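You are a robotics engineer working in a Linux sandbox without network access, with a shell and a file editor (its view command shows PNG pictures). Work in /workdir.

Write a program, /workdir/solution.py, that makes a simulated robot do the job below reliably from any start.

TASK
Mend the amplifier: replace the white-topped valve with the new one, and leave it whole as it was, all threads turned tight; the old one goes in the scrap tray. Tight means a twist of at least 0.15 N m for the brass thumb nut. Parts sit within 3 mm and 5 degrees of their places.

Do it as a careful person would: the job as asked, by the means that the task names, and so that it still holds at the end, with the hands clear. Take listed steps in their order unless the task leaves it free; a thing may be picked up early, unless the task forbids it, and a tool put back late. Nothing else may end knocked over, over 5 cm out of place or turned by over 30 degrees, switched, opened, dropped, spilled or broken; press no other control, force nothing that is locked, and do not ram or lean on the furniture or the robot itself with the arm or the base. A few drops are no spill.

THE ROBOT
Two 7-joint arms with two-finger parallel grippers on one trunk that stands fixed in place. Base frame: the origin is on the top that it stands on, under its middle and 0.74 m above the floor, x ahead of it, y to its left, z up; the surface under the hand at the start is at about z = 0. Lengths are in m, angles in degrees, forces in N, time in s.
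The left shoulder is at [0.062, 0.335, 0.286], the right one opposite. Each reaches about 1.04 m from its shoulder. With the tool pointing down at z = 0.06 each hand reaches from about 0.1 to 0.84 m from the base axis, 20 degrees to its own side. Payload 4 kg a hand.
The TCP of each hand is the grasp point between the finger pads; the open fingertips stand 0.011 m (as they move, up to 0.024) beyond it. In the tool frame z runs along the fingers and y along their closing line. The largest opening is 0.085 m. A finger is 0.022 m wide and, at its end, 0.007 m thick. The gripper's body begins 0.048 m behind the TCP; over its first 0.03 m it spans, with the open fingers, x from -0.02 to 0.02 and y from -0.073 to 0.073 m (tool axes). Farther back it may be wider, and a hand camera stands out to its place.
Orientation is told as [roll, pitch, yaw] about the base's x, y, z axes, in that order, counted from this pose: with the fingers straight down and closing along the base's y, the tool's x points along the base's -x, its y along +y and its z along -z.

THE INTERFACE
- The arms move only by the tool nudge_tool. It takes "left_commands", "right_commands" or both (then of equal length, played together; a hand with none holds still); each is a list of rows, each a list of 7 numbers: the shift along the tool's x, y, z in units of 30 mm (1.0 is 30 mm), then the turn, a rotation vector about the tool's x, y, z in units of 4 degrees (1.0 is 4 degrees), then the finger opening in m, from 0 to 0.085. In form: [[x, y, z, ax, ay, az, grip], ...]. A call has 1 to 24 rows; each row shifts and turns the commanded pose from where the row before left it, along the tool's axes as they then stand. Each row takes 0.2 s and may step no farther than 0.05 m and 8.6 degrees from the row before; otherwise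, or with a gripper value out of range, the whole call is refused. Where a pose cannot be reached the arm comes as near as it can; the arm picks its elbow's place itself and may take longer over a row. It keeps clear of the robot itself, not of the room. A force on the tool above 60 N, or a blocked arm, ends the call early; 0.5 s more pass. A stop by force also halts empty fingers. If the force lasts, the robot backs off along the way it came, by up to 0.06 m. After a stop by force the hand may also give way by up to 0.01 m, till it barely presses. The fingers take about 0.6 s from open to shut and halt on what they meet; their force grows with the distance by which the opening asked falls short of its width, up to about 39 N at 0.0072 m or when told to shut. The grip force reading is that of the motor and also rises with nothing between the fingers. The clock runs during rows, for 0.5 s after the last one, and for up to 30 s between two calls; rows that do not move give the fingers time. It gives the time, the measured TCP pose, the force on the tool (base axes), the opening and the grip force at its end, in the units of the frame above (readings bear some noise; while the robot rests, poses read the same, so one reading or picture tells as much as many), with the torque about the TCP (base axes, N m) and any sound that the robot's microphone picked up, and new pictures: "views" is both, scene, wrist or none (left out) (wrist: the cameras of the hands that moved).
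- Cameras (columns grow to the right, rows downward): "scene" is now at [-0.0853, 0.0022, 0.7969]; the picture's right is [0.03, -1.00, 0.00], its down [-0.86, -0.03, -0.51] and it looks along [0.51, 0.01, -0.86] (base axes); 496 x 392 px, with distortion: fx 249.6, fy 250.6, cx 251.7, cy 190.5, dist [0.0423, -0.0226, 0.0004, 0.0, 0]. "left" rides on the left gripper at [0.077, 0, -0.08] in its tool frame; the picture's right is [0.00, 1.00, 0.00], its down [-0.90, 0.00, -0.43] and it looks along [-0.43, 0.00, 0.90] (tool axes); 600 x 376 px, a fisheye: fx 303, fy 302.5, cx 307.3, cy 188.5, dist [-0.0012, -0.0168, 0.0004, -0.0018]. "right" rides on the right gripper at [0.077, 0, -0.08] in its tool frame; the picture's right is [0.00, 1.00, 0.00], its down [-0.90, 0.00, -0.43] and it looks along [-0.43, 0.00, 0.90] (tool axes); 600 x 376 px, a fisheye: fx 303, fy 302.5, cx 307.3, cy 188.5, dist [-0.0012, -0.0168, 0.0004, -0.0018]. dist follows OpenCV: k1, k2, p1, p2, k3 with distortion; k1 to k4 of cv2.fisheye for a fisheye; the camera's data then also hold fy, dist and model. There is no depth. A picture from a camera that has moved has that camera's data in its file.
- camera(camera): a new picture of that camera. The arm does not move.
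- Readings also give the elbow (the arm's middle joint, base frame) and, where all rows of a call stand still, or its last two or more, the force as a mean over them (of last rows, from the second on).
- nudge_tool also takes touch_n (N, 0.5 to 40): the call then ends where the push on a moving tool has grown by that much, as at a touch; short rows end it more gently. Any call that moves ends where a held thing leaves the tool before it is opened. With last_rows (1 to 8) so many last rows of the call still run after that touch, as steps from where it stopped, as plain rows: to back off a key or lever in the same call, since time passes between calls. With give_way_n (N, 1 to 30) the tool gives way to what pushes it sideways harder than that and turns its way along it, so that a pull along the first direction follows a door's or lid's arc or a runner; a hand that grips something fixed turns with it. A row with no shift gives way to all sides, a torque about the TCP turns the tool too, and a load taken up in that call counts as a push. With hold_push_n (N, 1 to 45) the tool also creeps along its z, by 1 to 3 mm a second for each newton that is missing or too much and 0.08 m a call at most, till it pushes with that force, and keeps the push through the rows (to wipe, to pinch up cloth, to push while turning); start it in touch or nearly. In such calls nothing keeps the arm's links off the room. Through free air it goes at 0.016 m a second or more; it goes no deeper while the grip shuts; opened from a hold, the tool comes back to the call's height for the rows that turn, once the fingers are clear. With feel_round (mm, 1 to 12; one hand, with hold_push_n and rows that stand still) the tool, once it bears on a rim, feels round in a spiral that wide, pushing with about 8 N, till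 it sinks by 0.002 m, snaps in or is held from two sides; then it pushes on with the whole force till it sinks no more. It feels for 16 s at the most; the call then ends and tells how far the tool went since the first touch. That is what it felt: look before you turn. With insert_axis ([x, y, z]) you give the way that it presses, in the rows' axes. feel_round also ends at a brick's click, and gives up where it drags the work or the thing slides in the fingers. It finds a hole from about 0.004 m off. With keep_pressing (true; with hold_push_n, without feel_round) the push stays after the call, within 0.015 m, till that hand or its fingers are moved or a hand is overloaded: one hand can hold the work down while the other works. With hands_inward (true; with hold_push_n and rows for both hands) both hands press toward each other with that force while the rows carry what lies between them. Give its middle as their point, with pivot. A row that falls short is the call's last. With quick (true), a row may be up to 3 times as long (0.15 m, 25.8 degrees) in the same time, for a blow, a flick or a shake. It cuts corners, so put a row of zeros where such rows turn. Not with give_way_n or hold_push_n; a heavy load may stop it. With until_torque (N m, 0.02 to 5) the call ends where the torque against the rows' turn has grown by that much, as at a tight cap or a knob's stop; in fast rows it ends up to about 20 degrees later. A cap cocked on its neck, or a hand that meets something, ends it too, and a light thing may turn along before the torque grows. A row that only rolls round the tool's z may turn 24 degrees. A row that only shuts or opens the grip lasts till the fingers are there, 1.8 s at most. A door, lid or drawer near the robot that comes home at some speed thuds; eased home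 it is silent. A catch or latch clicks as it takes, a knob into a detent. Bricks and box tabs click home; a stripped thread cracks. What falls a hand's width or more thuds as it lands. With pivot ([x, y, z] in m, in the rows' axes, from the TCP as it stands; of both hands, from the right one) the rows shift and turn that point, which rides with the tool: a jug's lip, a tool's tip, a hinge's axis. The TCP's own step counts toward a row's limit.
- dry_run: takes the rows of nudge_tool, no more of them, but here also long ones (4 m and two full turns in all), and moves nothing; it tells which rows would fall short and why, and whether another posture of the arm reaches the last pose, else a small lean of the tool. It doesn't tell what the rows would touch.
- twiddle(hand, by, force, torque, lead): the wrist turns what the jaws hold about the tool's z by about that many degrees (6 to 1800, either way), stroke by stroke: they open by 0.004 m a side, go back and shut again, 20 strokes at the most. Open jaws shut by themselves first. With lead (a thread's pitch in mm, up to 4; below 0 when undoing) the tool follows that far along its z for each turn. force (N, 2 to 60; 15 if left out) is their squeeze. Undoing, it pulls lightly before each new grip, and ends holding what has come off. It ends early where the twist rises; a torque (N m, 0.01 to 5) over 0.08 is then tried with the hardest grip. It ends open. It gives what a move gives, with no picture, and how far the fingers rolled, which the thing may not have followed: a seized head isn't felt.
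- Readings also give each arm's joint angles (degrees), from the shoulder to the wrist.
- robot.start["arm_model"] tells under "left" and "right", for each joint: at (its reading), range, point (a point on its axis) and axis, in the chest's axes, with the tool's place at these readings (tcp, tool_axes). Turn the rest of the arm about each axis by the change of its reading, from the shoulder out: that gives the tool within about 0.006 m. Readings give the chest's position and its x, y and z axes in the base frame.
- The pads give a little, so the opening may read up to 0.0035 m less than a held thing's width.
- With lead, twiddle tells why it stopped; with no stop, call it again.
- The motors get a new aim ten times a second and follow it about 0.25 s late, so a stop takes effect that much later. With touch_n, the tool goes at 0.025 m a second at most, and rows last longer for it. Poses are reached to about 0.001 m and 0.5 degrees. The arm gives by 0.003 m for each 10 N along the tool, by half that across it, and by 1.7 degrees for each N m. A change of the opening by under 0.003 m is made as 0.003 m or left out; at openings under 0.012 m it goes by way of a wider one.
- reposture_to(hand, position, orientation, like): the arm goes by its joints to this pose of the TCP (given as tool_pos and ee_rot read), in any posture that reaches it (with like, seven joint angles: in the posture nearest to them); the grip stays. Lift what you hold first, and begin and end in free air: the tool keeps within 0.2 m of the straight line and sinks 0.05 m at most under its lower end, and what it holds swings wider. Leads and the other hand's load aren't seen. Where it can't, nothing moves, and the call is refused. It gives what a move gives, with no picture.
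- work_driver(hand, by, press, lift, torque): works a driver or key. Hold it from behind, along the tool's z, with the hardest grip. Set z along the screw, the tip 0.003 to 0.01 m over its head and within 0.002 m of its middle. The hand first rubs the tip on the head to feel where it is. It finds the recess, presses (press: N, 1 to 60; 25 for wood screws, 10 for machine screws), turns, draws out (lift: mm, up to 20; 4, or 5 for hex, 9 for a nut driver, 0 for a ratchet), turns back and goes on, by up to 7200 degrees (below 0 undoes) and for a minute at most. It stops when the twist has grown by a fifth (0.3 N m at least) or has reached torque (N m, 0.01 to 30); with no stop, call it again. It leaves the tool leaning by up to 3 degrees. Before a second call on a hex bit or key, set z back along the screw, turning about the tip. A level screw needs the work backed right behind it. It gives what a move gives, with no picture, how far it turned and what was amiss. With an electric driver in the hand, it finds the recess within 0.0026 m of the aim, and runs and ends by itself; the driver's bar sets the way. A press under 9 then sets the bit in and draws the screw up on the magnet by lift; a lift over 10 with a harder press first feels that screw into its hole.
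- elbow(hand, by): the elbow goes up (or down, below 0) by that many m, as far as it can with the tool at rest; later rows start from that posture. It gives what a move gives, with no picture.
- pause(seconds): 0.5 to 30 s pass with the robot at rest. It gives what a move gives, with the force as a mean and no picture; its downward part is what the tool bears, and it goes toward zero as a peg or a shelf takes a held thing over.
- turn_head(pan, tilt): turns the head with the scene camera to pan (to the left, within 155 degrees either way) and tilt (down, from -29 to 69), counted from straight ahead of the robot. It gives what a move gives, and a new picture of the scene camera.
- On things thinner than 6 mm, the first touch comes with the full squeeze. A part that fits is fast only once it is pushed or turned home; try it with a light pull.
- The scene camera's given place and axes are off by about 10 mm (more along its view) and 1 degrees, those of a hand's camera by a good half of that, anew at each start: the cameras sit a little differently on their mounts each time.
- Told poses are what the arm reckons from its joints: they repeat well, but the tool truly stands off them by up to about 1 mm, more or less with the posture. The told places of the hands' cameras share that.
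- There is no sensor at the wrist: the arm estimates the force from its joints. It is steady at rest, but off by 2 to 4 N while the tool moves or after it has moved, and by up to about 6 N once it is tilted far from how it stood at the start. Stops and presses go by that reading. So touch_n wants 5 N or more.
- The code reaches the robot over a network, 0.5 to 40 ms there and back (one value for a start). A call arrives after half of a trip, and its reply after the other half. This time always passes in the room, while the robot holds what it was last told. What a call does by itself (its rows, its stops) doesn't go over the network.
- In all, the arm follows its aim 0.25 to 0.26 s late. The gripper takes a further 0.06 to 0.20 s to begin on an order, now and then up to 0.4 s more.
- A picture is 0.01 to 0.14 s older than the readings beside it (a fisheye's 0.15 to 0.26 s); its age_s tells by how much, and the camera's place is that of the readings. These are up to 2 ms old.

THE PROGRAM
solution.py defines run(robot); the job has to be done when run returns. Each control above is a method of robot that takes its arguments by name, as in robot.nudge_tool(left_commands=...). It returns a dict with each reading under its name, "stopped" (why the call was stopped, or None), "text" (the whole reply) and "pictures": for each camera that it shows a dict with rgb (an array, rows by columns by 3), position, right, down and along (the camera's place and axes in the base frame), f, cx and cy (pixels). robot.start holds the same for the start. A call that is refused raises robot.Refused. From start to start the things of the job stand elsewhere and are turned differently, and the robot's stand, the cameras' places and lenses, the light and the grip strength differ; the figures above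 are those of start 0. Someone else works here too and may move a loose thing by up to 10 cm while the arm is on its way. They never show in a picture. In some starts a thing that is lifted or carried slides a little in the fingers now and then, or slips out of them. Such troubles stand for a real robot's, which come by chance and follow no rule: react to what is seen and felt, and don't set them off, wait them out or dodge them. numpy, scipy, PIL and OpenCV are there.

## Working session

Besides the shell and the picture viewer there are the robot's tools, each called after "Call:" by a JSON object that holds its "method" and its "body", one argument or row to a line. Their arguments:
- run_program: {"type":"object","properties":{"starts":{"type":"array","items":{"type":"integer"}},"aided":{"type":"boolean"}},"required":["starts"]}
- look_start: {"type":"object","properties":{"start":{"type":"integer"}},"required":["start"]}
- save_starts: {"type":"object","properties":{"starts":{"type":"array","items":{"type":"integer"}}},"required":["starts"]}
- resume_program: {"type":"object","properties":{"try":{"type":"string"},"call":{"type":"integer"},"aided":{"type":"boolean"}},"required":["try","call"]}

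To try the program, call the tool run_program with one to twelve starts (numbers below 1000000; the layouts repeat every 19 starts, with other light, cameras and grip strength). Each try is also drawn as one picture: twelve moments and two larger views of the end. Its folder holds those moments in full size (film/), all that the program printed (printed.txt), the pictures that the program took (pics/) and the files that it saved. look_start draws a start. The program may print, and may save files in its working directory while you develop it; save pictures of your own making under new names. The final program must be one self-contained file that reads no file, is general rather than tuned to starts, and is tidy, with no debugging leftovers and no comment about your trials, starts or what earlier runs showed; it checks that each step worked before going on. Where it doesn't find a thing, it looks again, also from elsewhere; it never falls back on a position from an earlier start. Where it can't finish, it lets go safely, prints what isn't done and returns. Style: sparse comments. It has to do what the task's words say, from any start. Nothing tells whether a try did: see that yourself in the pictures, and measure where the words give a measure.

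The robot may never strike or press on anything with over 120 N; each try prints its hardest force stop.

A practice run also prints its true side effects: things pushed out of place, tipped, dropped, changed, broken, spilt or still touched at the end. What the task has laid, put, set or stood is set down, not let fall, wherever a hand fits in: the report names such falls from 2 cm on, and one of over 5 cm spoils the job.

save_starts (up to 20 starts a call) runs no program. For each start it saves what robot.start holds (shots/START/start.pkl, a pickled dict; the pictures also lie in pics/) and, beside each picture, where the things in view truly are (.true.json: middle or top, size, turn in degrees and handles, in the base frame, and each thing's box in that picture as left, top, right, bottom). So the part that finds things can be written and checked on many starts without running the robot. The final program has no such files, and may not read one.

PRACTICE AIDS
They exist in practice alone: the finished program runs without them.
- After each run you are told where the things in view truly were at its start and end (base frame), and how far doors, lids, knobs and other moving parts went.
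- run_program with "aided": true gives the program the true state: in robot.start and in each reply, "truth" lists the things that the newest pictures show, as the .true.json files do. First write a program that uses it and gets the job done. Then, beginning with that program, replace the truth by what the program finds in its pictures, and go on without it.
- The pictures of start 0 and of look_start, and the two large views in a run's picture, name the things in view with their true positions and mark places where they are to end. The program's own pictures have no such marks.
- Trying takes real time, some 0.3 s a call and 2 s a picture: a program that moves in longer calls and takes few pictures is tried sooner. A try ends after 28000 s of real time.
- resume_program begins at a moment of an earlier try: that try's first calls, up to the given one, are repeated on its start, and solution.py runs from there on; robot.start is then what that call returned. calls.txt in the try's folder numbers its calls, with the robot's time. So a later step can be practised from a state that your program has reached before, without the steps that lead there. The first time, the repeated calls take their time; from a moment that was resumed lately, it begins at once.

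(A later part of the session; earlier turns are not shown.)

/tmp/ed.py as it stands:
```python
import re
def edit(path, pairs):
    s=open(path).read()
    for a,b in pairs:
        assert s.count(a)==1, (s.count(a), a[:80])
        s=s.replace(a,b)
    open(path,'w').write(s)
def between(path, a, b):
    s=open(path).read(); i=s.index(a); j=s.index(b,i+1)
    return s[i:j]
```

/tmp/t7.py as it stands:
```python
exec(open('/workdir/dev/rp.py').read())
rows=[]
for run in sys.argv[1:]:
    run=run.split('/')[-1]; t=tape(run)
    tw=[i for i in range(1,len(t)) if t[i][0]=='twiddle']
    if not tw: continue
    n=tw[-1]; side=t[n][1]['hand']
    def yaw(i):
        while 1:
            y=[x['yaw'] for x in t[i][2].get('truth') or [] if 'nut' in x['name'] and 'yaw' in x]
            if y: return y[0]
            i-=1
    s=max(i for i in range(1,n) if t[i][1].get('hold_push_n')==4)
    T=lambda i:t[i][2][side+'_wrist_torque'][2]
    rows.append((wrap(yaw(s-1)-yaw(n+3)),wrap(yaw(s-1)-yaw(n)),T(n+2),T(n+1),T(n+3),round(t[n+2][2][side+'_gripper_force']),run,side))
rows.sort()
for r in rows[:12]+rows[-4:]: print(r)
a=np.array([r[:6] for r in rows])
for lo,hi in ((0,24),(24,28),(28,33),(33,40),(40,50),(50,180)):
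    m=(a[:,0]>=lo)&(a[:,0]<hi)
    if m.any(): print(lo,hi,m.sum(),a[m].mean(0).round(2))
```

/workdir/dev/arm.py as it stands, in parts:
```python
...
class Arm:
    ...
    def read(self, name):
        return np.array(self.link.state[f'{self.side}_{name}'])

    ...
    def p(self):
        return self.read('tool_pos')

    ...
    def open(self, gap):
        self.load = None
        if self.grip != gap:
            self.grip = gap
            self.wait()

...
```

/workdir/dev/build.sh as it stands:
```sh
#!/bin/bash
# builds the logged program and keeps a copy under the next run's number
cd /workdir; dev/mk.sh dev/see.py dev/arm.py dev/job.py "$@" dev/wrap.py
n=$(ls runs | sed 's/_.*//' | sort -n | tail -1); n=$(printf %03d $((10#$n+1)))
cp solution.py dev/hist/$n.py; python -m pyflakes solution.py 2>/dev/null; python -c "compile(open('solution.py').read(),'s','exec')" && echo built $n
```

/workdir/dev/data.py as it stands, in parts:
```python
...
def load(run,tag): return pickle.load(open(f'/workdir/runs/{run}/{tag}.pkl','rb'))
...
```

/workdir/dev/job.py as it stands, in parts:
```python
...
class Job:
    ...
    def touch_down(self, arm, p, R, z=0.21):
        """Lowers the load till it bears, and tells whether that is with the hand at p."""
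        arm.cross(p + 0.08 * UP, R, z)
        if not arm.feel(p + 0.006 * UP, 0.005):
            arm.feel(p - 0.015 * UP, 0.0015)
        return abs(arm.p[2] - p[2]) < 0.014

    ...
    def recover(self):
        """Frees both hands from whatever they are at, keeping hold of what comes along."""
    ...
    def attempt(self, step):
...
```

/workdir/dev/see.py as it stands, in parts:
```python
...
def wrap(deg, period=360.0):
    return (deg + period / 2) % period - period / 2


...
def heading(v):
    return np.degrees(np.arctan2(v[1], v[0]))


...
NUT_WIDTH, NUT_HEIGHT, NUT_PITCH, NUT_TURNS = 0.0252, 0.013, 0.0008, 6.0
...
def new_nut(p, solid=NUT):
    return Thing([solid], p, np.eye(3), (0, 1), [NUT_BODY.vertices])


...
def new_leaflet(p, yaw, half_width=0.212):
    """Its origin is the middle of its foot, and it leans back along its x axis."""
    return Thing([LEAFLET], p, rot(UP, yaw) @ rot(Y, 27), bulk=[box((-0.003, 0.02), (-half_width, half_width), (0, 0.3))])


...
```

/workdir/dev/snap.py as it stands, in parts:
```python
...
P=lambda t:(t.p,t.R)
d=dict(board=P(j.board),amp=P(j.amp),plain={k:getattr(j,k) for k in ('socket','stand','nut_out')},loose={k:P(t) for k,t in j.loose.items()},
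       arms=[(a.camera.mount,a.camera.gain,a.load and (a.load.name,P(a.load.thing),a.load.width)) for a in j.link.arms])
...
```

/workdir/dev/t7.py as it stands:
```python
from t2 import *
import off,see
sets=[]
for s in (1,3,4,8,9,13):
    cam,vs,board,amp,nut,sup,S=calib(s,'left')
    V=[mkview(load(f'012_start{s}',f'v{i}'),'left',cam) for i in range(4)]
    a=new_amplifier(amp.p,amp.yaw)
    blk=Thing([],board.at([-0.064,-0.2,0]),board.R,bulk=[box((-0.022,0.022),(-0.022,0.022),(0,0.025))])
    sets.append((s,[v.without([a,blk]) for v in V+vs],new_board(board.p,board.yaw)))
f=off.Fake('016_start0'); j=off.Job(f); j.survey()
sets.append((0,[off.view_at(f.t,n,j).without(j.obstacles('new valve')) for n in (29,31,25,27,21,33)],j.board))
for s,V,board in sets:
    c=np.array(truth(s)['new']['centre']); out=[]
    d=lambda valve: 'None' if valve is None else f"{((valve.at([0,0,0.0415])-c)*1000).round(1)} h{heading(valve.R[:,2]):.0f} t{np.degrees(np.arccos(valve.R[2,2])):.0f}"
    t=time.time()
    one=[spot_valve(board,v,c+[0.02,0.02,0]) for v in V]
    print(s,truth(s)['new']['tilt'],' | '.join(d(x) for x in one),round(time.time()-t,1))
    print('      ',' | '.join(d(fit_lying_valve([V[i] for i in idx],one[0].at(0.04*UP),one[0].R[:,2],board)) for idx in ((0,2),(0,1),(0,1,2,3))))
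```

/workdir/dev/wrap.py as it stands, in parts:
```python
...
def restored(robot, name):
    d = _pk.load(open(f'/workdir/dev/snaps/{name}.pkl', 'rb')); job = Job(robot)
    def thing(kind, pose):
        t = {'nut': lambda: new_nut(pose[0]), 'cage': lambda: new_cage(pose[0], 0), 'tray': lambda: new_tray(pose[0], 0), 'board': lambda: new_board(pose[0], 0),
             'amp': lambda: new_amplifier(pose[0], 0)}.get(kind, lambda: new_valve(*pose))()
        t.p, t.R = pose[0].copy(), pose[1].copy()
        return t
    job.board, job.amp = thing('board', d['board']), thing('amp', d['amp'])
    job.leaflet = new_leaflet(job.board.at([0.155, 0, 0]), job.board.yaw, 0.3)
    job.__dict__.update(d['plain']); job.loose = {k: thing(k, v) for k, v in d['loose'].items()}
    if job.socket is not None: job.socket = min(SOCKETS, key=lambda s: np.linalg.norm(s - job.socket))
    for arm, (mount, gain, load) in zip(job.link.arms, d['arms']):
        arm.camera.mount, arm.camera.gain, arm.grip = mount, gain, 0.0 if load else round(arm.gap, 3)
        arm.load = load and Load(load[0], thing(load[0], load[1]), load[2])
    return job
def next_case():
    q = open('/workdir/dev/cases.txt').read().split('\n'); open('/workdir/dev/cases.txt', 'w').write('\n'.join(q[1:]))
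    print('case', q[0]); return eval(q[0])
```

Call:
{"method": "run_program", "body": {
  "starts": [314,204,205,206,207,208,209,210,211,212,213,214],
  "aided": true
}}

```text
start 314: the program ran to its end; ended at 1025 s after 494 calls; force stops 0; side effects: none; picture: runs/110_start314/film.png
truly, at the start (base frame, m): black valve cage middle [0.271, 0.04, 0.105], turned -90.0 degrees; valve middle [0.271, 0.074, 0.097], turned -90.0 degrees; valve middle [0.173, -0.228, 0.024], turned 177.0 degrees; brass thumb nut middle [0.271, 0.04, 0.152], turned -90.0 degrees; white-topped valve middle [0.271, 0.006, 0.097], turned -90.0 degrees; scrap tray top [0.235, 0.245, 0.013], turned -90.0 degrees; amplifier leaflet middle [0.549, -0.001, 0.133], turned -87.0 degrees; valve amplifier middle [0.299, 0.04, 0.084], turned -90.0 degrees; scrap tray middle [0.235, 0.245, 0.021], turned -90.0 degrees; blue parts board middle [0.295, 0.04, 0.013], turned -90.0 degrees
truly, at the end (base frame, m): black valve cage middle [0.27, 0.04, 0.105], turned -90.0 degrees; valve middle [0.271, 0.074, 0.097], turned -90.0 degrees; valve middle [0.271, 0.006, 0.097], turned -91.0 degrees; brass thumb nut middle [0.271, 0.04, 0.151], turned 102.0 degrees; white-topped valve middle [0.235, 0.243, 0.028], turned 16.0 degrees; scrap tray top [0.235, 0.245, 0.013], turned -90.0 degrees; valve amplifier middle [0.299, 0.04, 0.084], turned -90.0 degrees; blue parts board middle [0.295, 0.04, 0.013], turned -90.0 degrees; amplifier leaflet middle [0.549, -0.001, 0.133], turned -87.0 degrees; scrap tray middle [0.235, 0.245, 0.021], turned -90.0 degrees
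refit_cage: the cage slipped out of the left hand
refit_cage: the cage slipped out of the left hand
Done.

start 204: the program ran to its end; ended at 984 s after 452 calls; force stops 0; side effects: none; picture: runs/110_start204/film.png
truly, at the start (base frame, m): black valve cage middle [0.271, 0.04, 0.105], turned -90.0 degrees; valve middle [0.271, 0.074, 0.097], turned -90.0 degrees; valve middle [0.304, -0.22, 0.025], turned 3.0 degrees; brass thumb nut middle [0.271, 0.04, 0.152], turned -90.0 degrees; white-topped valve middle [0.271, 0.006, 0.097], turned -90.0 degrees; scrap tray top [0.235, 0.245, 0.013], turned -90.0 degrees; valve amplifier middle [0.299, 0.04, 0.084], turned -90.0 degrees; amplifier leaflet middle [0.539, 0.105, 0.133], turned -90.0 degrees; scrap tray middle [0.235, 0.245, 0.021], turned -90.0 degrees; blue parts board middle [0.295, 0.04, 0.013], turned -90.0 degrees
truly, at the end (base frame, m): black valve cage middle [0.272, 0.04, 0.105], turned -90.0 degrees; valve middle [0.271, 0.074, 0.097], turned -90.0 degrees; valve middle [0.271, 0.006, 0.097], turned -90.0 degrees; brass thumb nut middle [0.271, 0.04, 0.151], turned 101.0 degrees; white-topped valve middle [0.234, 0.244, 0.028], turned 16.0 degrees; scrap tray top [0.235, 0.245, 0.013], turned -90.0 degrees; valve amplifier middle [0.299, 0.04, 0.084], turned -90.0 degrees; blue parts board middle [0.295, 0.04, 0.013], turned -90.0 degrees; amplifier leaflet middle [0.539, 0.105, 0.133], turned -90.0 degrees; scrap tray middle [0.235, 0.245, 0.021], turned -90.0 degrees
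refit_nut: the nut slipped out of the left hand
Done.

start 205: the program ran to its end; ended at 901 s after 408 calls; force stops 0; side effects: none; picture: runs/110_start205/film.png
truly, at the start (base frame, m): black valve cage middle [0.271, 0.04, 0.105], turned -90.0 degrees; valve middle [0.271, 0.074, 0.097], turned -90.0 degrees; valve middle [0.305, -0.219, 0.025], turned 87.0 degrees; brass thumb nut middle [0.271, 0.04, 0.152], turned -90.0 degrees; white-topped valve middle [0.271, 0.006, 0.097], turned -90.0 degrees; scrap tray top [0.235, 0.245, 0.013], turned -90.0 degrees; valve amplifier middle [0.299, 0.04, 0.084], turned -90.0 degrees; blue parts board middle [0.295, 0.04, 0.013], turned -90.0 degrees; amplifier leaflet middle [0.553, 0.092, 0.133], turned -91.0 degrees; scrap tray middle [0.235, 0.245, 0.021], turned -90.0 degrees
truly, at the end (base frame, m): black valve cage middle [0.271, 0.039, 0.105], turned -90.0 degrees; valve middle [0.271, 0.074, 0.097], turned -90.0 degrees; valve middle [0.271, 0.006, 0.097], turned -89.0 degrees; brass thumb nut middle [0.271, 0.04, 0.151], turned 95.0 degrees; white-topped valve middle [0.233, 0.245, 0.028], turned 16.0 degrees; scrap tray top [0.235, 0.245, 0.013], turned -90.0 degrees; valve amplifier middle [0.299, 0.04, 0.084], turned -90.0 degrees; blue parts board middle [0.295, 0.04, 0.013], turned -90.0 degrees; scrap tray middle [0.235, 0.245, 0.021], turned -90.0 degrees; amplifier leaflet middle [0.553, 0.092, 0.133], turned -91.0 degrees
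Done.

start 206: the program ran to its end; ended at 965 s after 450 calls; force stops 0; side effects: none; picture: runs/110_start206/film.png
truly, at the start (base frame, m): black valve cage middle [0.271, 0.04, 0.105], turned -90.0 degrees; valve middle [0.271, 0.074, 0.097], turned -90.0 degrees; valve middle [0.253, -0.228, 0.024], turned 56.0 degrees; brass thumb nut middle [0.271, 0.04, 0.152], turned -90.0 degrees; white-topped valve middle [0.271, 0.006, 0.097], turned -90.0 degrees; scrap tray top [0.235, 0.245, 0.013], turned -90.0 degrees; valve amplifier middle [0.299, 0.04, 0.084], turned -90.0 degrees; amplifier leaflet middle [0.551, 0.06, 0.133], turned -89.0 degrees; scrap tray middle [0.235, 0.245, 0.021], turned -90.0 degrees; blue parts board middle [0.295, 0.04, 0.013], turned -90.0 degrees
truly, at the end (base frame, m): black valve cage middle [0.271, 0.04, 0.105], turned -90.0 degrees; valve middle [0.271, 0.074, 0.097], turned -90.0 degrees; valve middle [0.271, 0.006, 0.097], turned -90.0 degrees; brass thumb nut middle [0.271, 0.04, 0.151], turned 99.0 degrees; white-topped valve middle [0.234, 0.243, 0.028], turned 16.0 degrees; scrap tray top [0.233, 0.246, 0.013], turned -88.0 degrees; valve amplifier middle [0.299, 0.04, 0.084], turned -90.0 degrees; blue parts board middle [0.295, 0.04, 0.013], turned -90.0 degrees; amplifier leaflet middle [0.551, 0.06, 0.133], turned -89.0 degrees; scrap tray middle [0.233, 0.246, 0.021], turned -88.0 degrees
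refit_cage: the fingers met something beside the cage
Done.

start 207: the program ran to its end; ended at 935 s after 426 calls; force stops 0; side effects: none; picture: runs/110_start207/film.png
truly, at the start (base frame, m): black valve cage middle [0.321, -0.01, 0.105], turned -90.0 degrees; valve middle [0.321, 0.024, 0.097], turned -90.0 degrees; valve middle [0.186, -0.245, 0.015], turned 157.0 degrees; brass thumb nut middle [0.321, -0.01, 0.152], turned -90.0 degrees; white-topped valve middle [0.321, -0.044, 0.097], turned -90.0 degrees; scrap tray top [0.285, 0.195, 0.013], turned -90.0 degrees; amplifier leaflet middle [0.596, -0.003, 0.133], turned -89.0 degrees; valve amplifier middle [0.349, -0.01, 0.084], turned -90.0 degrees; scrap tray middle [0.285, 0.195, 0.021], turned -90.0 degrees; blue parts board middle [0.345, -0.01, 0.013], turned -90.0 degrees
truly, at the end (base frame, m): black valve cage middle [0.322, -0.01, 0.105], turned -90.0 degrees; valve middle [0.321, 0.024, 0.097], turned -90.0 degrees; valve middle [0.321, -0.044, 0.097], turned -90.0 degrees; brass thumb nut middle [0.321, -0.01, 0.151], turned 107.0 degrees; white-topped valve middle [0.282, 0.194, 0.028], turned 4.0 degrees; scrap tray top [0.285, 0.195, 0.013], turned -90.0 degrees; valve amplifier middle [0.349, -0.01, 0.084], turned -90.0 degrees; blue parts board middle [0.345, -0.01, 0.013], turned -90.0 degrees; amplifier leaflet middle [0.596, -0.003, 0.133], turned -89.0 degrees; scrap tray middle [0.285, 0.195, 0.021], turned -90.0 degrees
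Done.

start 208: the program ran to its end; ended at 1037 s after 495 calls; force stops 0; side effects: none; picture: runs/110_start208/film.png
truly, at the start (base frame, m): black valve cage middle [0.221, -0.01, 0.105], turned -90.0 degrees; valve middle [0.221, 0.024, 0.097], turned -90.0 degrees; valve middle [0.248, -0.22, 0.025], turned 68.0 degrees; brass thumb nut middle [0.221, -0.01, 0.152], turned -90.0 degrees; white-topped valve middle [0.221, -0.044, 0.097], turned -90.0 degrees; scrap tray top [0.185, 0.195, 0.013], turned -90.0 degrees; amplifier leaflet middle [0.49, -0.036, 0.133], turned -91.0 degrees; valve amplifier middle [0.249, -0.01, 0.084], turned -90.0 degrees; blue parts board middle [0.245, -0.01, 0.013], turned -90.0 degrees; scrap tray middle [0.185, 0.195, 0.021], turned -90.0 degrees
truly, at the end (base frame, m): black valve cage middle [0.221, -0.01, 0.105], turned -90.0 degrees; valve middle [0.221, 0.024, 0.097], turned -90.0 degrees; valve middle [0.221, -0.044, 0.097], turned -91.0 degrees; brass thumb nut middle [0.221, -0.01, 0.151], turned 96.0 degrees; white-topped valve middle [0.183, 0.193, 0.028], turned 16.0 degrees; scrap tray top [0.185, 0.195, 0.013], turned -90.0 degrees; valve amplifier middle [0.249, -0.01, 0.084], turned -90.0 degrees; blue parts board middle [0.245, -0.01, 0.013], turned -90.0 degrees; amplifier leaflet middle [0.49, -0.036, 0.133], turned -91.0 degrees; scrap tray middle [0.185, 0.195, 0.021], turned -90.0 degrees
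refit_nut: the nut slipped out of the left hand
refit_nut: the nut slipped out of the left hand
refit_nut: the nut slipped out of the left hand
Done.

start 209: the program ran to its end; ended at 947 s after 440 calls; force stops 0; side effects: none; picture: runs/110_start209/film.png
truly, at the start (base frame, m): black valve cage middle [0.321, -0.01, 0.105], turned -90.0 degrees; valve middle [0.321, 0.024, 0.097], turned -90.0 degrees; valve middle [0.323, -0.226, 0.025], turned 68.0 degrees; brass thumb nut middle [0.321, -0.01, 0.152], turned -90.0 degrees; white-topped valve middle [0.321, -0.044, 0.097], turned -90.0 degrees; scrap tray top [0.285, 0.195, 0.013], turned -90.0 degrees; valve amplifier middle [0.349, -0.01, 0.084], turned -90.0 degrees; scrap tray middle [0.285, 0.195, 0.021], turned -90.0 degrees; blue parts board middle [0.345, -0.01, 0.013], turned -90.0 degrees; amplifier leaflet middle [0.6, -0.034, 0.133], turned -88.0 degrees
truly, at the end (base frame, m): black valve cage middle [0.321, -0.011, 0.105], turned -90.0 degrees; valve middle [0.321, 0.024, 0.097], turned -90.0 degrees; valve middle [0.321, -0.044, 0.097], turned -91.0 degrees; brass thumb nut middle [0.321, -0.01, 0.151], turned -165.0 degrees; white-topped valve middle [0.286, 0.194, 0.028], turned 17.0 degrees; scrap tray top [0.285, 0.195, 0.013], turned -90.0 degrees; valve amplifier middle [0.349, -0.01, 0.084], turned -90.0 degrees; blue parts board middle [0.345, -0.01, 0.013], turned -90.0 degrees; amplifier leaflet middle [0.6, -0.034, 0.133], turned -88.0 degrees; scrap tray middle [0.285, 0.195, 0.021], turned -90.0 degrees
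remove_cage: something is in the way of the cage
remove_cage: the cage slipped out of the left hand
refit_nut: the nut is not where it was
Done.

start 210: the program ran to its end; ended at 911 s after 415 calls; force stops 0; side effects: none; picture: runs/110_start210/film.png
truly, at the start (base frame, m): black valve cage middle [0.321, 0.09, 0.105], turned -90.0 degrees; valve middle [0.321, 0.124, 0.097], turned -90.0 degrees; valve middle [0.269, -0.175, 0.025], turned 51.0 degrees; brass thumb nut middle [0.321, 0.09, 0.152], turned -90.0 degrees; white-topped valve middle [0.321, 0.056, 0.097], turned -90.0 degrees; scrap tray top [0.285, 0.295, 0.013], turned -90.0 degrees; valve amplifier middle [0.349, 0.09, 0.084], turned -90.0 degrees; scrap tray middle [0.285, 0.295, 0.021], turned -90.0 degrees; amplifier leaflet middle [0.607, 0.081, 0.133], turned -92.0 degrees; blue parts board middle [0.345, 0.09, 0.013], turned -90.0 degrees
truly, at the end (base frame, m): black valve cage middle [0.321, 0.091, 0.105], turned -90.0 degrees; valve middle [0.321, 0.124, 0.097], turned -90.0 degrees; valve middle [0.321, 0.056, 0.097], turned -89.0 degrees; brass thumb nut middle [0.321, 0.09, 0.151], turned 99.0 degrees; white-topped valve middle [0.287, 0.296, 0.028], turned 16.0 degrees; scrap tray top [0.285, 0.295, 0.013], turned -90.0 degrees; valve amplifier middle [0.349, 0.09, 0.084], turned -90.0 degrees; blue parts board middle [0.345, 0.09, 0.013], turned -90.0 degrees; scrap tray middle [0.285, 0.295, 0.021], turned -90.0 degrees; amplifier leaflet middle [0.607, 0.081, 0.133], turned -92.0 degrees
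Done.

start 211: the program ran to its end; ended at 899 s after 413 calls; force stops 0; side effects: none; picture: runs/110_start211/film.png
truly, at the start (base frame, m): black valve cage middle [0.271, 0.04, 0.105], turned -90.0 degrees; valve middle [0.271, 0.074, 0.097], turned -90.0 degrees; valve middle [0.218, -0.234, 0.024], turned -22.0 degrees; brass thumb nut middle [0.271, 0.04, 0.152], turned -90.0 degrees; white-topped valve middle [0.271, 0.006, 0.097], turned -90.0 degrees; scrap tray top [0.235, 0.245, 0.013], turned -90.0 degrees; valve amplifier middle [0.299, 0.04, 0.084], turned -90.0 degrees; amplifier leaflet middle [0.553, 0.055, 0.133], turned -94.0 degrees; scrap tray middle [0.235, 0.245, 0.021], turned -90.0 degrees; blue parts board middle [0.295, 0.04, 0.013], turned -90.0 degrees
truly, at the end (base frame, m): black valve cage middle [0.272, 0.04, 0.105], turned -90.0 degrees; valve middle [0.271, 0.074, 0.097], turned -90.0 degrees; valve middle [0.271, 0.006, 0.097], turned -89.0 degrees; brass thumb nut middle [0.271, 0.04, 0.151], turned 96.0 degrees; white-topped valve middle [0.236, 0.244, 0.028], turned 15.0 degrees; scrap tray top [0.235, 0.245, 0.013], turned -90.0 degrees; valve amplifier middle [0.299, 0.04, 0.084], turned -90.0 degrees; blue parts board middle [0.295, 0.04, 0.013], turned -90.0 degrees; amplifier leaflet middle [0.553, 0.055, 0.133], turned -94.0 degrees; scrap tray middle [0.235, 0.245, 0.021], turned -90.0 degrees
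Done.

start 212: the program ran to its end; ended at 925 s after 411 calls; force stops 0; side effects: none; picture: runs/110_start212/film.png
truly, at the start (base frame, m): black valve cage middle [0.221, -0.01, 0.105], turned -90.0 degrees; valve middle [0.221, 0.024, 0.097], turned -90.0 degrees; valve middle [0.182, -0.313, 0.019], turned -12.0 degrees; brass thumb nut middle [0.221, -0.01, 0.152], turned -90.0 degrees; white-topped valve middle [0.221, -0.044, 0.097], turned -90.0 degrees; scrap tray top [0.185, 0.195, 0.013], turned -90.0 degrees; amplifier leaflet middle [0.498, -0.012, 0.133], turned -91.0 degrees; valve amplifier middle [0.249, -0.01, 0.084], turned -90.0 degrees; scrap tray middle [0.185, 0.195, 0.021], turned -90.0 degrees; blue parts board middle [0.245, -0.01, 0.013], turned -90.0 degrees
truly, at the end (base frame, m): black valve cage middle [0.221, -0.009, 0.105], turned -90.0 degrees; valve middle [0.221, 0.024, 0.097], turned -90.0 degrees; valve middle [0.221, -0.044, 0.097], turned -89.0 degrees; brass thumb nut middle [0.221, -0.01, 0.151], turned 90.0 degrees; white-topped valve middle [0.185, 0.194, 0.028], turned 15.0 degrees; scrap tray top [0.185, 0.195, 0.013], turned -90.0 degrees; valve amplifier middle [0.249, -0.01, 0.084], turned -90.0 degrees; blue parts board middle [0.245, -0.01, 0.013], turned -90.0 degrees; amplifier leaflet middle [0.498, -0.012, 0.133], turned -91.0 degrees; scrap tray middle [0.185, 0.195, 0.021], turned -90.0 degrees
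Done.

start 213: the program ran to its end; ended at 914 s after 418 calls; force stops 0; side effects: none; picture: runs/110_start213/film.png
truly, at the start (base frame, m): black valve cage middle [0.321, -0.01, 0.105], turned -90.0 degrees; valve middle [0.321, 0.024, 0.097], turned -90.0 degrees; valve middle [0.151, -0.24, 0.015], turned 26.0 degrees; brass thumb nut middle [0.321, -0.01, 0.152], turned -90.0 degrees; white-topped valve middle [0.321, -0.044, 0.097], turned -90.0 degrees; scrap tray top [0.285, 0.195, 0.013], turned -90.0 degrees; valve amplifier middle [0.349, -0.01, 0.084], turned -90.0 degrees; scrap tray middle [0.285, 0.195, 0.021], turned -90.0 degrees; blue parts board middle [0.345, -0.01, 0.013], turned -90.0 degrees; amplifier leaflet middle [0.611, -0.092, 0.133], turned -90.0 degrees
truly, at the end (base frame, m): black valve cage middle [0.322, -0.011, 0.105], turned -90.0 degrees; valve middle [0.321, 0.024, 0.097], turned -90.0 degrees; valve middle [0.321, -0.044, 0.097], turned -89.0 degrees; brass thumb nut middle [0.321, -0.01, 0.151], turned 96.0 degrees; white-topped valve middle [0.284, 0.192, 0.028], turned 16.0 degrees; scrap tray top [0.285, 0.195, 0.013], turned -90.0 degrees; valve amplifier middle [0.349, -0.01, 0.084], turned -90.0 degrees; blue parts board middle [0.345, -0.01, 0.013], turned -90.0 degrees; scrap tray middle [0.285, 0.195, 0.021], turned -90.0 degrees; amplifier leaflet middle [0.611, -0.092, 0.133], turned -90.0 degrees
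Done.

start 214: the program ran to its end; ended at 939 s after 435 calls; force stops 0; side effects: none; picture: runs/110_start214/film.png
truly, at the start (base frame, m): black valve cage middle [0.321, -0.01, 0.105], turned -90.0 degrees; valve middle [0.321, 0.024, 0.097], turned -90.0 degrees; valve middle [0.185, -0.227, 0.015], turned -24.0 degrees; brass thumb nut middle [0.321, -0.01, 0.152], turned -90.0 degrees; white-topped valve middle [0.321, -0.044, 0.097], turned -90.0 degrees; scrap tray top [0.285, 0.195, 0.013], turned -90.0 degrees; valve amplifier middle [0.349, -0.01, 0.084], turned -90.0 degrees; amplifier leaflet middle [0.603, -0.002, 0.133], turned -89.0 degrees; scrap tray middle [0.285, 0.195, 0.021], turned -90.0 degrees; blue parts board middle [0.345, -0.01, 0.013], turned -90.0 degrees
truly, at the end (base frame, m): black valve cage middle [0.321, -0.01, 0.105], turned -89.0 degrees; valve middle [0.321, 0.024, 0.097], turned -90.0 degrees; valve middle [0.321, -0.044, 0.097], turned -90.0 degrees; brass thumb nut middle [0.321, -0.01, 0.151], turned 105.0 degrees; white-topped valve middle [0.283, 0.191, 0.028], turned 4.0 degrees; scrap tray top [0.285, 0.195, 0.013], turned -90.0 degrees; valve amplifier middle [0.349, -0.01, 0.084], turned -90.0 degrees; blue parts board middle [0.345, -0.01, 0.013], turned -90.0 degrees; amplifier leaflet middle [0.603, -0.002, 0.133], turned -89.0 degrees; scrap tray middle [0.285, 0.195, 0.021], turned -90.0 degrees
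Done.
```

```bash
cd /workdir; cat dev/e23.py dev/snap.py dev/lg.sh; python /tmp/t7.py runs/110_start209 runs/110_start210; grep -n "met something\|in the way\|not where\|slipped" runs/110_start20[69]/log.txt | cut -c1-200
```

```text
def experiment(robot):
    snap, steps, lost = next_case()
    job = restored(robot, snap)
    for arm in job.link.arms:
        if arm.gap < 0.003: arm.grip = 0.0
    if lost: job.loose[lost] = new_valve(VALVE_MEETING, np.eye(3))
    for arm in job.link.arms:
        if lost: arm.load = None; arm.grip = round(arm.gap, 3)
    job.recover()
    print([job.attempt(getattr(job, step)) for step in steps.split()])
exec(open('/workdir/dev/rp.py').read())
run,n=sys.argv[1],int(sys.argv[2]); j=job_at(run,n)
P=lambda t:(t.p,t.R)
d=dict(board=P(j.board),amp=P(j.amp),plain={k:getattr(j,k) for k in ('socket','stand','nut_out')},loose={k:P(t) for k,t in j.loose.items()},
       arms=[(a.camera.mount,a.camera.gain,a.load and (a.load.name,P(a.load.thing),a.load.width)) for a in j.link.arms])
pickle.dump(d,open(f'/workdir/dev/snaps/{run}_{n}.pkl','wb')); print(d['loose'].keys(),d['plain'],[a[2] for a in d['arms']])
#!/bin/bash
# lg.sh run [from to] : notes only, or the calls from..to
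f=/workdir/runs/$1/log.txt
if [ -z "$2" ]; then awk '/^[0-9]+ /{n=$1; if ($0 ~ /heard|left the tool|above 60|blocked/) print substr($0,1,60) " ..." substr($0,length($0)-60); next} /^        T/{next} {print "[" n "] " $0}' $f | cut -c1-200
else awk -v a=$2 -v b=$3 '/^[0-9]+ /{n=$1} n>=a && n<=b' $f | sed -e 's/the force on the tool changed by as much as was.*/TOUCH/' -e 's/ q\[[^]]*\]//' | cut -c1-${4:-210}; fi
(34.0, 24.0, 0.39, 0.02, -0.04, 40, '110_start209', 'left')
(38.0, 32.0, 0.48, -0.02, 0.21, 41, '110_start210', 'left')
(34.0, 24.0, 0.39, 0.02, -0.04, 40, '110_start209', 'left')
(38.0, 32.0, 0.48, -0.02, 0.21, 41, '110_start210', 'left')
33 40 2 [36.   28.    0.44  0.    0.08 40.5 ]
runs/110_start206/log.txt:484:TROUBLE the fingers met something beside the cage
runs/110_start209/log.txt:191:TROUBLE something is in the way of the cage
runs/110_start209/log.txt:202:TROUBLE the cage slipped out of the left hand
runs/110_start209/log.txt:554:TROUBLE the nut is not where it was
```

View /workdir/runs/110_start206/film.png

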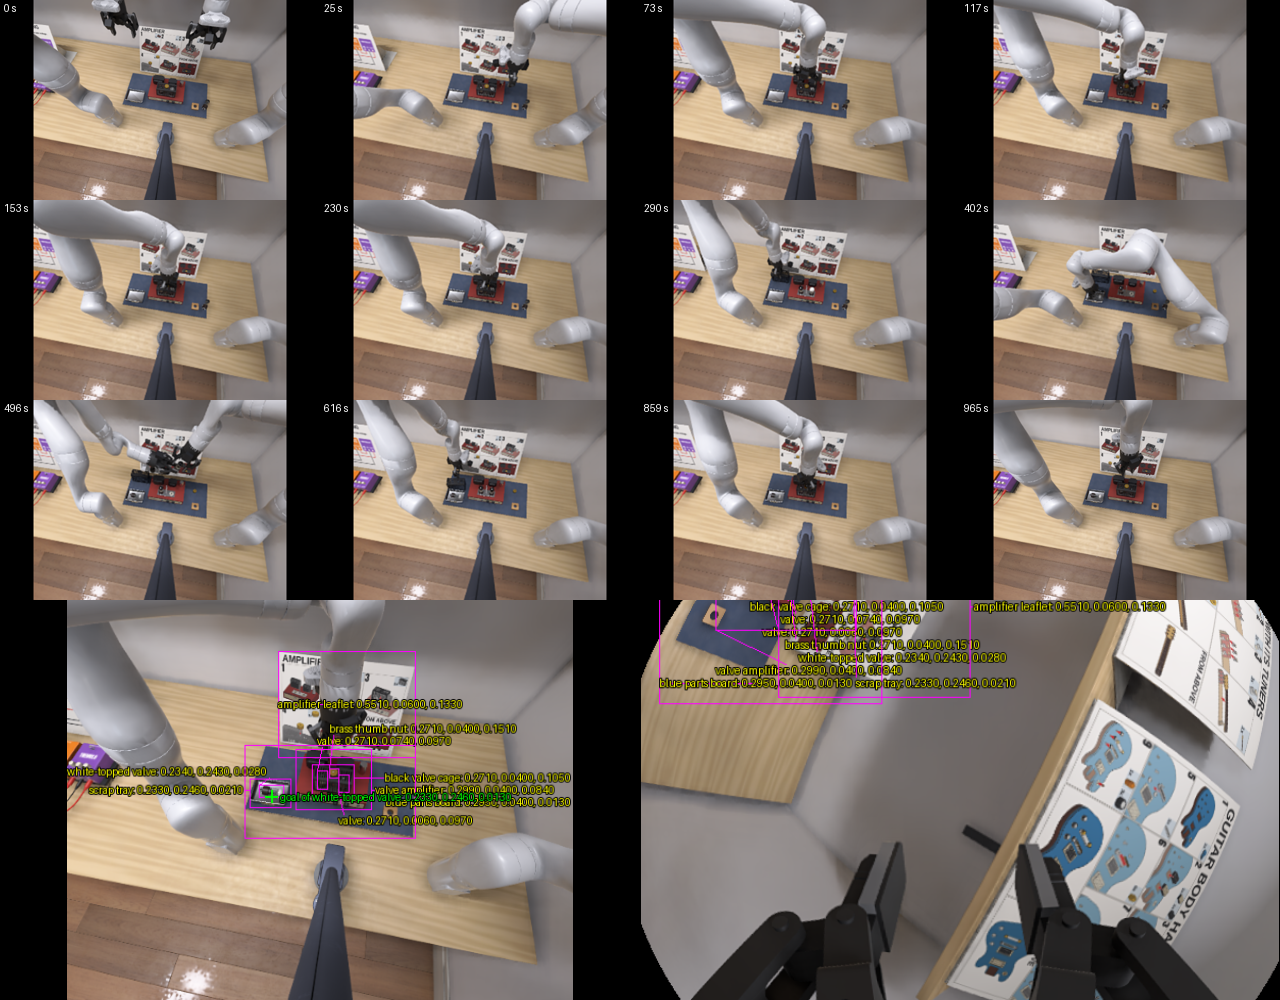

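```bash
cd /workdir; sed -n 468,500p runs/110_start206/log.txt | sed -e 's/the force on the tool changed by as much as was.*/TOUCH/' -e 's/ q\[[^]]*\]//' | cut -c1-190; echo; sed -n 172,225p runs/110_start209/log.txt | sed -e 's/the force on the tool changed by as much as was.*/TOUCH/' -e 's/ q\[[^]]*\]//' | cut -c1-190
```

```text
322  sight_amplifier.look_round.look.picture L 
323 603.8 sight_amplifier.look_round.cross.travel L24  [271.9,41.2,209.5] [-0.3,-0.3,-144.1] F[-1.2,0.7,1.6] g55.9 
324 604.8 sight_amplifier.look_round.look.picture R {'seconds': 0.5} [213.6,-272.4,775.2] [54.0,-11.8,-61.4] F[-1.9,-3.1,3.9] g44.5 
325  sight_amplifier.look_round.look.picture L 
best [0.2998 0.0394 0.0325 0.1291] [0.36 0.35 0.35 0.35 0.35 0.35]
amp [0.2713 0.0394 0.    ] 0.13180834368098687 [0.27 0.46]
326 607.0 pick_up.reach_for.open.wait L1  [271.9,41.4,209.4] [-0.4,-0.3,-144.3] F[-1.2,0.7,1.5] g68.0 
327 610.9 pick_up.reach_for.cross.travel L17  [376.6,239.7,209.4] [0.3,-0.3,89.6] F[-0.2,0.2,1.0] g68.0 
328 611.8 pick_up.reach_for.cross.travel L2  [376.9,238.8,130.5] [0.4,-0.4,89.7] F[0.0,1.0,0.9] g68.0 
        T black valve cage [365,241,49] -88.0 0
329 612.5 reach_for.cross.travel.arrive L1  [376.5,239.2,130.5] [0.2,0.1,90.2] F[0.1,0.7,0.4] g68.0 
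        T black valve cage [310,251,49] -81.0 0
        T white-topped valve [234,243,28] 16.0 93
        T scrap tray [234,246,21] -89.0 0
330 614.5 refit_cage.pick_up.reach_for.feel L8 {'touch_n': 7} [377.5,239.3,105.8] [0.4,0.1,90.2] F[-0.6,0.0,2.5] g68.4 stopped in row 7 (left hand): TOUCH
331 615.5 refit_cage.pick_up.reach_for.feel L4 {'touch_n': 7} [377.8,239.1,105.5] [0.3,0.1,90.2] F[0.0,-0.7,1.8] g68.4 stopped in row 3 (left hand): TOUCH
TROUBLE the fingers met something beside the cage
332 616.8 recover L4  [376.5,239.2,155.4] [0.0,0.2,90.2] F[-0.4,0.9,0.6] g68.0 
333 618.4 look_round.cross.rise.move L5  [376.3,240.0,270.2] [-0.1,0.2,90.2] F[-0.5,0.1,1.0] g68.0 
334 620.5 search.look_round.cross.travel L8  [375.1,239.7,270.1] [-0.3,-0.1,27.9] F[0.7,0.3,1.1] g68.0 
335 621.5 search.look_round.look.picture R {'seconds': 0.5} [213.6,-272.5,775.2] [54.0,-11.8,-61.4] F[-1.8,-2.7,4.5] g44.5 
336  search.look_round.look.picture L 
337 624.4 search.look_round.cross.travel L12  [375.2,239.8,269.7] [-0.2,0.4,118.1] F[0.6,0.4,0.4] g68.0 
338 625.4 search.look_round.look.picture R {'seconds': 0.5} [213.6,-272.4,775.2] [54.0,-11.8,-61.4] F[-1.7,-2.7,4.4] g44.5 
339  search.look_round.look.picture L 
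340 628.4 search.look_round.cross.travel L12  [375.2,240.0,270.4] [0.3,0.3,-152.0] F[0.3,0.4,0.7] g68.0 
341 629.4 search.look_round.look.picture R {'seconds': 0.5} [213.6,-272.5,775.2] [54.0,-11.8,-61.4] F[-1.9,-2.7,4.5] g44.5 
342  search.look_round.look.picture L 
343 632.4 search.look_round.cross.travel L12  [375.1,239.4,270.0] [0.2,-0.4,-62.0] F[-0.3,0.4,1.3] g68.0 
344 633.5 search.look_round.look.picture R {'seconds': 0.5} [213.6,-272.5,775.2] [54.0,-11.8,-61.4] F[-1.9,-2.8,4.4] g44.5 
345  search.look_round.look.picture L 
cage [0.3081 0.2489 0.0514] [0.0403 0.0862 0.9955] -170.82478596136508 0.556060606060606 2.8644240974014195 7.536250603858705
upright [0.3097 0.2512 0.009 ] 0.4612850082372323

amp [ 0.3207 -0.0106  0.    ] 0.1420361092157104 [0.22 0.37]
lid [-0.0001  0.      0.0011] -0.12903694825218825 0.7395833333333334
123 270.9 remove_cage.reach_for.open.wait L1  [320.6,-10.3,208.7] [0.1,0.2,-143.4] F[-0.3,0.1,0.8] g68.0 
124 274.8 remove_cage.reach_for.cross.travel L17  [320.8,-9.9,209.4] [-0.3,0.1,90.2] F[0.5,-0.7,-0.9] g68.0 
125 275.5 remove_cage.reach_for.cross.travel L1  [320.4,-10.4,195.6] [-0.3,0.1,90.3] F[-0.9,0.4,-0.4] g68.0 
126 278.1 remove_cage.reach_for.feel L10 {'touch_n': 7} [320.4,-9.4,145.1] [-0.2,0.1,90.3] F[0.4,0.6,-0.5] g68.0 
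127 279.5 remove_cage.take.shut.wait L1  [320.5,-9.4,145.4] [-0.3,0.1,89.9] F[-0.2,1.3,0.6] g50.1 
128 281.0 remove_cage.back_off.move L5  [320.4,-9.9,165.5] [-0.3,0.1,89.9] F[0.0,0.2,-2.3] g50.1 
        T black valve cage [321,-11,108] -90.0 0
129 283.2 remove_cage.back_off.move L8  [320.1,-9.5,256.3] [-0.3,0.1,89.9] F[0.7,0.3,-2.4] g50.1 
        T black valve cage [320,-10,199] -90.0 0
release left [0.4266 0.191  0.0894] [-0.     -0.0017 -1.    ] [-0.  0.  1.]
130 285.1 set_down.touch_down.cross.travel L6  [426.3,192.3,254.6] [-0.3,0.1,89.9] F[-0.3,1.1,-2.0] g50.1 
        T black valve cage [426,192,197] -90.0 0
131 286.2 set_down.touch_down.cross.travel L3  [426.8,191.3,168.8] [-0.3,0.1,89.9] F[0.2,0.6,-2.2] g50.1 
        T black valve cage [427,191,111] -90.0 0
132 289.7 put_aside.set_down.touch_down.feel L15 {'touch_n': 7} [426.8,190.9,106.4] [-0.3,0.1,89.9] F[-0.3,0.5,-1.2] g50.1 stopped in row 15 (left hand): TOUCH
        T black valve cage [427,190,49] -90.0 0
133 290.7 put_aside.set_down.touch_down.feel L3 {'touch_n': 7} [426.7,191.2,106.4] [-0.2,0.1,89.9] F[-0.7,2.3,-0.2] g50.1 stopped in row 3 (left hand): TOUCH
TROUBLE something is in the way of the cage
134 293.3 recover.feel L10 {'touch_n': 12} [427.0,191.3,136.0] [-0.3,0.1,89.9] F[1.0,0.4,-2.3] g50.1 
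        T black valve cage [427,191,79] -90.0 0
release left [0.4266 0.191  0.0894] [-0.     -0.0017 -1.    ] [-0.  0.  1.]
135 294.8 touch_down.cross.rise.move L5  [426.4,191.5,254.7] [-0.2,0.1,89.9] F[0.0,0.7,-2.0] g50.1 
        T black valve cage [427,191,197] -90.0 0
136 295.5 set_down.touch_down.cross.travel L1  [426.6,191.5,254.2] [-0.3,0.1,89.9] F[0.1,0.7,-1.7] g50.1 
137 296.7 set_down.touch_down.cross.travel L3  [426.9,191.4,169.6] [0.2,0.1,89.3] F[-0.1,1.2,-1.5] g50.1 
        T black valve cage [427,191,112] -91.0 1
138 299.9 put_aside.set_down.touch_down.feel L15 {'touch_n': 7} [427.5,191.1,113.0] [0.0,0.0,89.4] F[0.3,0.5,3.9] g0.0 stopped in row 14 (left hand): the held thing left the tool; the comman
        T black valve cage [429,192,49] -94.0 0
TROUBLE the cage slipped out of the left hand
139 300.7 recover L4  [426.9,191.2,134.1] [0.0,0.1,89.4] F[-0.5,1.0,-1.1] g0.0 stopped in row 2 (left hand): the held thing left the tool; the commanded pose is now the measured one
140 301.8 recover.open.wait L1  [427.0,191.2,133.8] [0.0,0.1,89.4] F[-0.3,0.8,-1.0] g44.5 
141 303.5 look_round.cross.rise.move L6  [426.7,191.7,270.1] [-0.1,0.2,89.4] F[0.7,-0.3,-0.5] g44.5 
142 305.9 search.look_round.cross.travel L9  [427.5,190.5,270.1] [0.0,0.0,23.2] F[0.8,0.2,0.5] g44.5 
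143 306.9 search.look_round.look.picture R {'seconds': 0.5} [213.3,-272.3,775.2] [-48.4,-29.5,86.6] F[0.0,0.5,-0.9] g85.2 
144  search.look_round.look.picture L 
145 309.9 search.look_round.cross.travel L12  [427.4,190.2,269.9] [0.1,-0.1,113.5] F[0.5,1.3,-1.1] g44.5 
146 310.9 search.look_round.look.picture R {'seconds': 0.5} [213.2,-272.3,775.2] [-48.4,-29.5,86.6] F[0.0,0.5,-1.1] g85.2 
147  search.look_round.look.picture L 
148 313.9 search.look_round.cross.travel L12  [427.3,190.7,269.9] [-0.1,-0.1,-156.6] F[0.2,-0.4,-0.3] g44.5 
149 314.9 search.look_round.look.picture R {'seconds': 0.5} [213.2,-272.3,775.2] [-48.4,-29.5,86.6] F[0.0,0.6,-1.0] g85.2 
150  search.look_round.look.picture L 
151 317.9 search.look_round.cross.travel L12  [427.6,189.8,269.9] [-0.2,-0.1,-66.5] F[-0.2,0.7,-0.2] g44.5 
152 318.9 search.look_round.look.picture R {'seconds': 0.5} [213.2,-272.3,775.2] [-48.4,-29.5,86.6] F[0.0,0.5,-0.9] g85.2 
153  search.look_round.look.picture L 
cage [0.4279 0.1914 0.0498] [ 0.0011 -0.003   1.    ] -3.7061502125223047 0.6696969696969697 2.7860549390138387 6.887212138085704
upright [0.4279 0.1915 0.009 ] 0.6575757575757576
best [ 0.4279  0.1915  0.049  -3.668 ] [0.66]
found cage [0.4279 0.1915 0.049 ] -3.667996414090043 0.0 [ 0.4275  0.19    0.0726 -0.3585]
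154 323.4 sight_amplifier.look_round.cross.travel L10  [320.0,-10.8,209.2] [-0.2,-0.1,-143.5] F[0.0,-0.6,0.3] g44.5 
155 324.4 sight_amplifier.look_round.look.picture R {'seconds': 0.5} [213.3,-272.3,775.2] [-48.4,-29.5,86.6] F[0.0,0.5,-1.0] g85.2 
156  sight_amplifier.look_round.look.picture L 
157 329.8 sight_amplifier.look_round.cross.travel L24  [320.1,-10.4,210.1] [-0.1,0.0,36.6] F[-0.2,0.4,-0.5] g44.5 
```

```bash
cd /workdir; grep -n "def touch_down" -A 22 dev/job.py; cat > /tmp/e2.py <<'E'
exec(open('/tmp/ed.py').read())
edit('/workdir/dev/job.py',[
('''tells whether that is with the hand at p."""''','''tells whether that is with the hand at p, as far as the load can slide."""'''),
("return abs(arm.p[2] - p[2]) < 0.014","return abs(arm.p[2] - p[2]) < (0.022 if arm.load.name == 'cage' else 0.014)"),
])
edit('/workdir/dev/snap.py',[("d=dict(board=P(j.board),","d=dict(leaflet=P(j.leaflet),board=P(j.board),")])
edit('/workdir/dev/wrap.py',[("    job.__dict__.update(d['plain'])","    if 'leaflet' in d: job.leaflet = new_leaflet(d['leaflet'][0], heading(d['leaflet'][1][:, 0]))\n    job.__dict__.update(d['plain'])")])
E
python /tmp/e2.py; python dev/snap.py 110_start314 72
cat > dev/e24.py <<'E'

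def experiment(robot):
    snap, steps, nut = next_case()
    job = restored(robot, snap)
    for arm in job.link.arms:
        if arm.gap < 0.003: arm.grip = 0.0
    job.loose['nut'] = new_nut(np.array(nut)); job.nut_out = NUT_TURNS
    job.recover()
    print([job.attempt(getattr(job, step)) for step in steps.split()])
E
echo "('110_start314_72','remove_nut',[0.39,-0.16,0.1])" > dev/cases.txt; dev/build.sh dev/e24.py
```

```text
256:    def touch_down(self, arm, p, R, z=0.21):
257-        """Lowers the load till it bears, and tells whether that is with the hand at p."""
258-        arm.cross(p + 0.08 * UP, R, z)
259-        if not arm.feel(p + 0.006 * UP, 0.005):
260-            arm.feel(p - 0.015 * UP, 0.0015)
261-        return abs(arm.p[2] - p[2]) < 0.014
262-
263-    def let_lie(self, arm, opening):
264-        self.loose[arm.load.name] = arm.carried
265-        arm.open(opening)
266-        arm.back_off(0.06)
267-
268-    def set_down(self, arm, place, p, R, opening, z=0.21):
269-        name = arm.load.name
270-        require(self.touch_down(arm, p, R, z), f'something is in the way of the {name}')
271-        place.p[:2] += (arm.p - p)[:2]
272-        self.let_lie(arm, opening)
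273-        self.loose[name] = place
274-
275-    def lying_place(self, arm, middle, way):
276-        """How to lay the held valve there, whichever way round is easier on the arm and clearer of other things."""
277-        points, obstacles = hand_points(VALVE_OPENING), self.obstacles('tray')
278-
dict_keys(['tray', 'new valve']) {'socket': None, 'stand': None, 'nut_out': 1.4666666666666666} [None, None]
built 111
```

Call:
{"method": "resume_program", "body": {
  "try": "109_start314",
  "call": 110,
  "aided": true
}}

```text
start 314: the program ran to its end; ended at 294 s after 31 calls; force stops 0; side effects: none; picture: runs/111_start314/film.png
truly, at the start (base frame, m): black valve cage middle [0.271, 0.04, 0.105], turned -90.0 degrees; valve middle [0.271, 0.074, 0.097], turned -90.0 degrees; valve middle [0.173, -0.228, 0.024], turned 177.0 degrees; brass thumb nut middle [0.271, 0.04, 0.152], turned -90.0 degrees; white-topped valve middle [0.271, 0.006, 0.097], turned -90.0 degrees; scrap tray top [0.235, 0.245, 0.013], turned -90.0 degrees; amplifier leaflet middle [0.549, -0.001, 0.133], turned -87.0 degrees; valve amplifier middle [0.299, 0.04, 0.084], turned -90.0 degrees; scrap tray middle [0.235, 0.245, 0.021], turned -90.0 degrees; blue parts board middle [0.295, 0.04, 0.013], turned -90.0 degrees
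truly, at the end (base frame, m): black valve cage middle [0.271, 0.04, 0.105], turned -90.0 degrees; valve middle [0.271, 0.074, 0.097], turned -90.0 degrees; valve middle [0.173, -0.228, 0.024], turned 177.0 degrees; brass thumb nut middle [0.344, -0.153, 0.016], turned -152.0 degrees; white-topped valve middle [0.271, 0.006, 0.097], turned -90.0 degrees; scrap tray top [0.235, 0.245, 0.013], turned -90.0 degrees; valve amplifier middle [0.299, 0.04, 0.084], turned -90.0 degrees; blue parts board middle [0.295, 0.04, 0.013], turned -90.0 degrees; amplifier leaflet middle [0.549, -0.001, 0.133], turned -87.0 degrees; scrap tray middle [0.235, 0.245, 0.021], turned -90.0 degrees
case ('110_start314_72','remove_nut',[0.39,-0.16,0.1])
[True]
```

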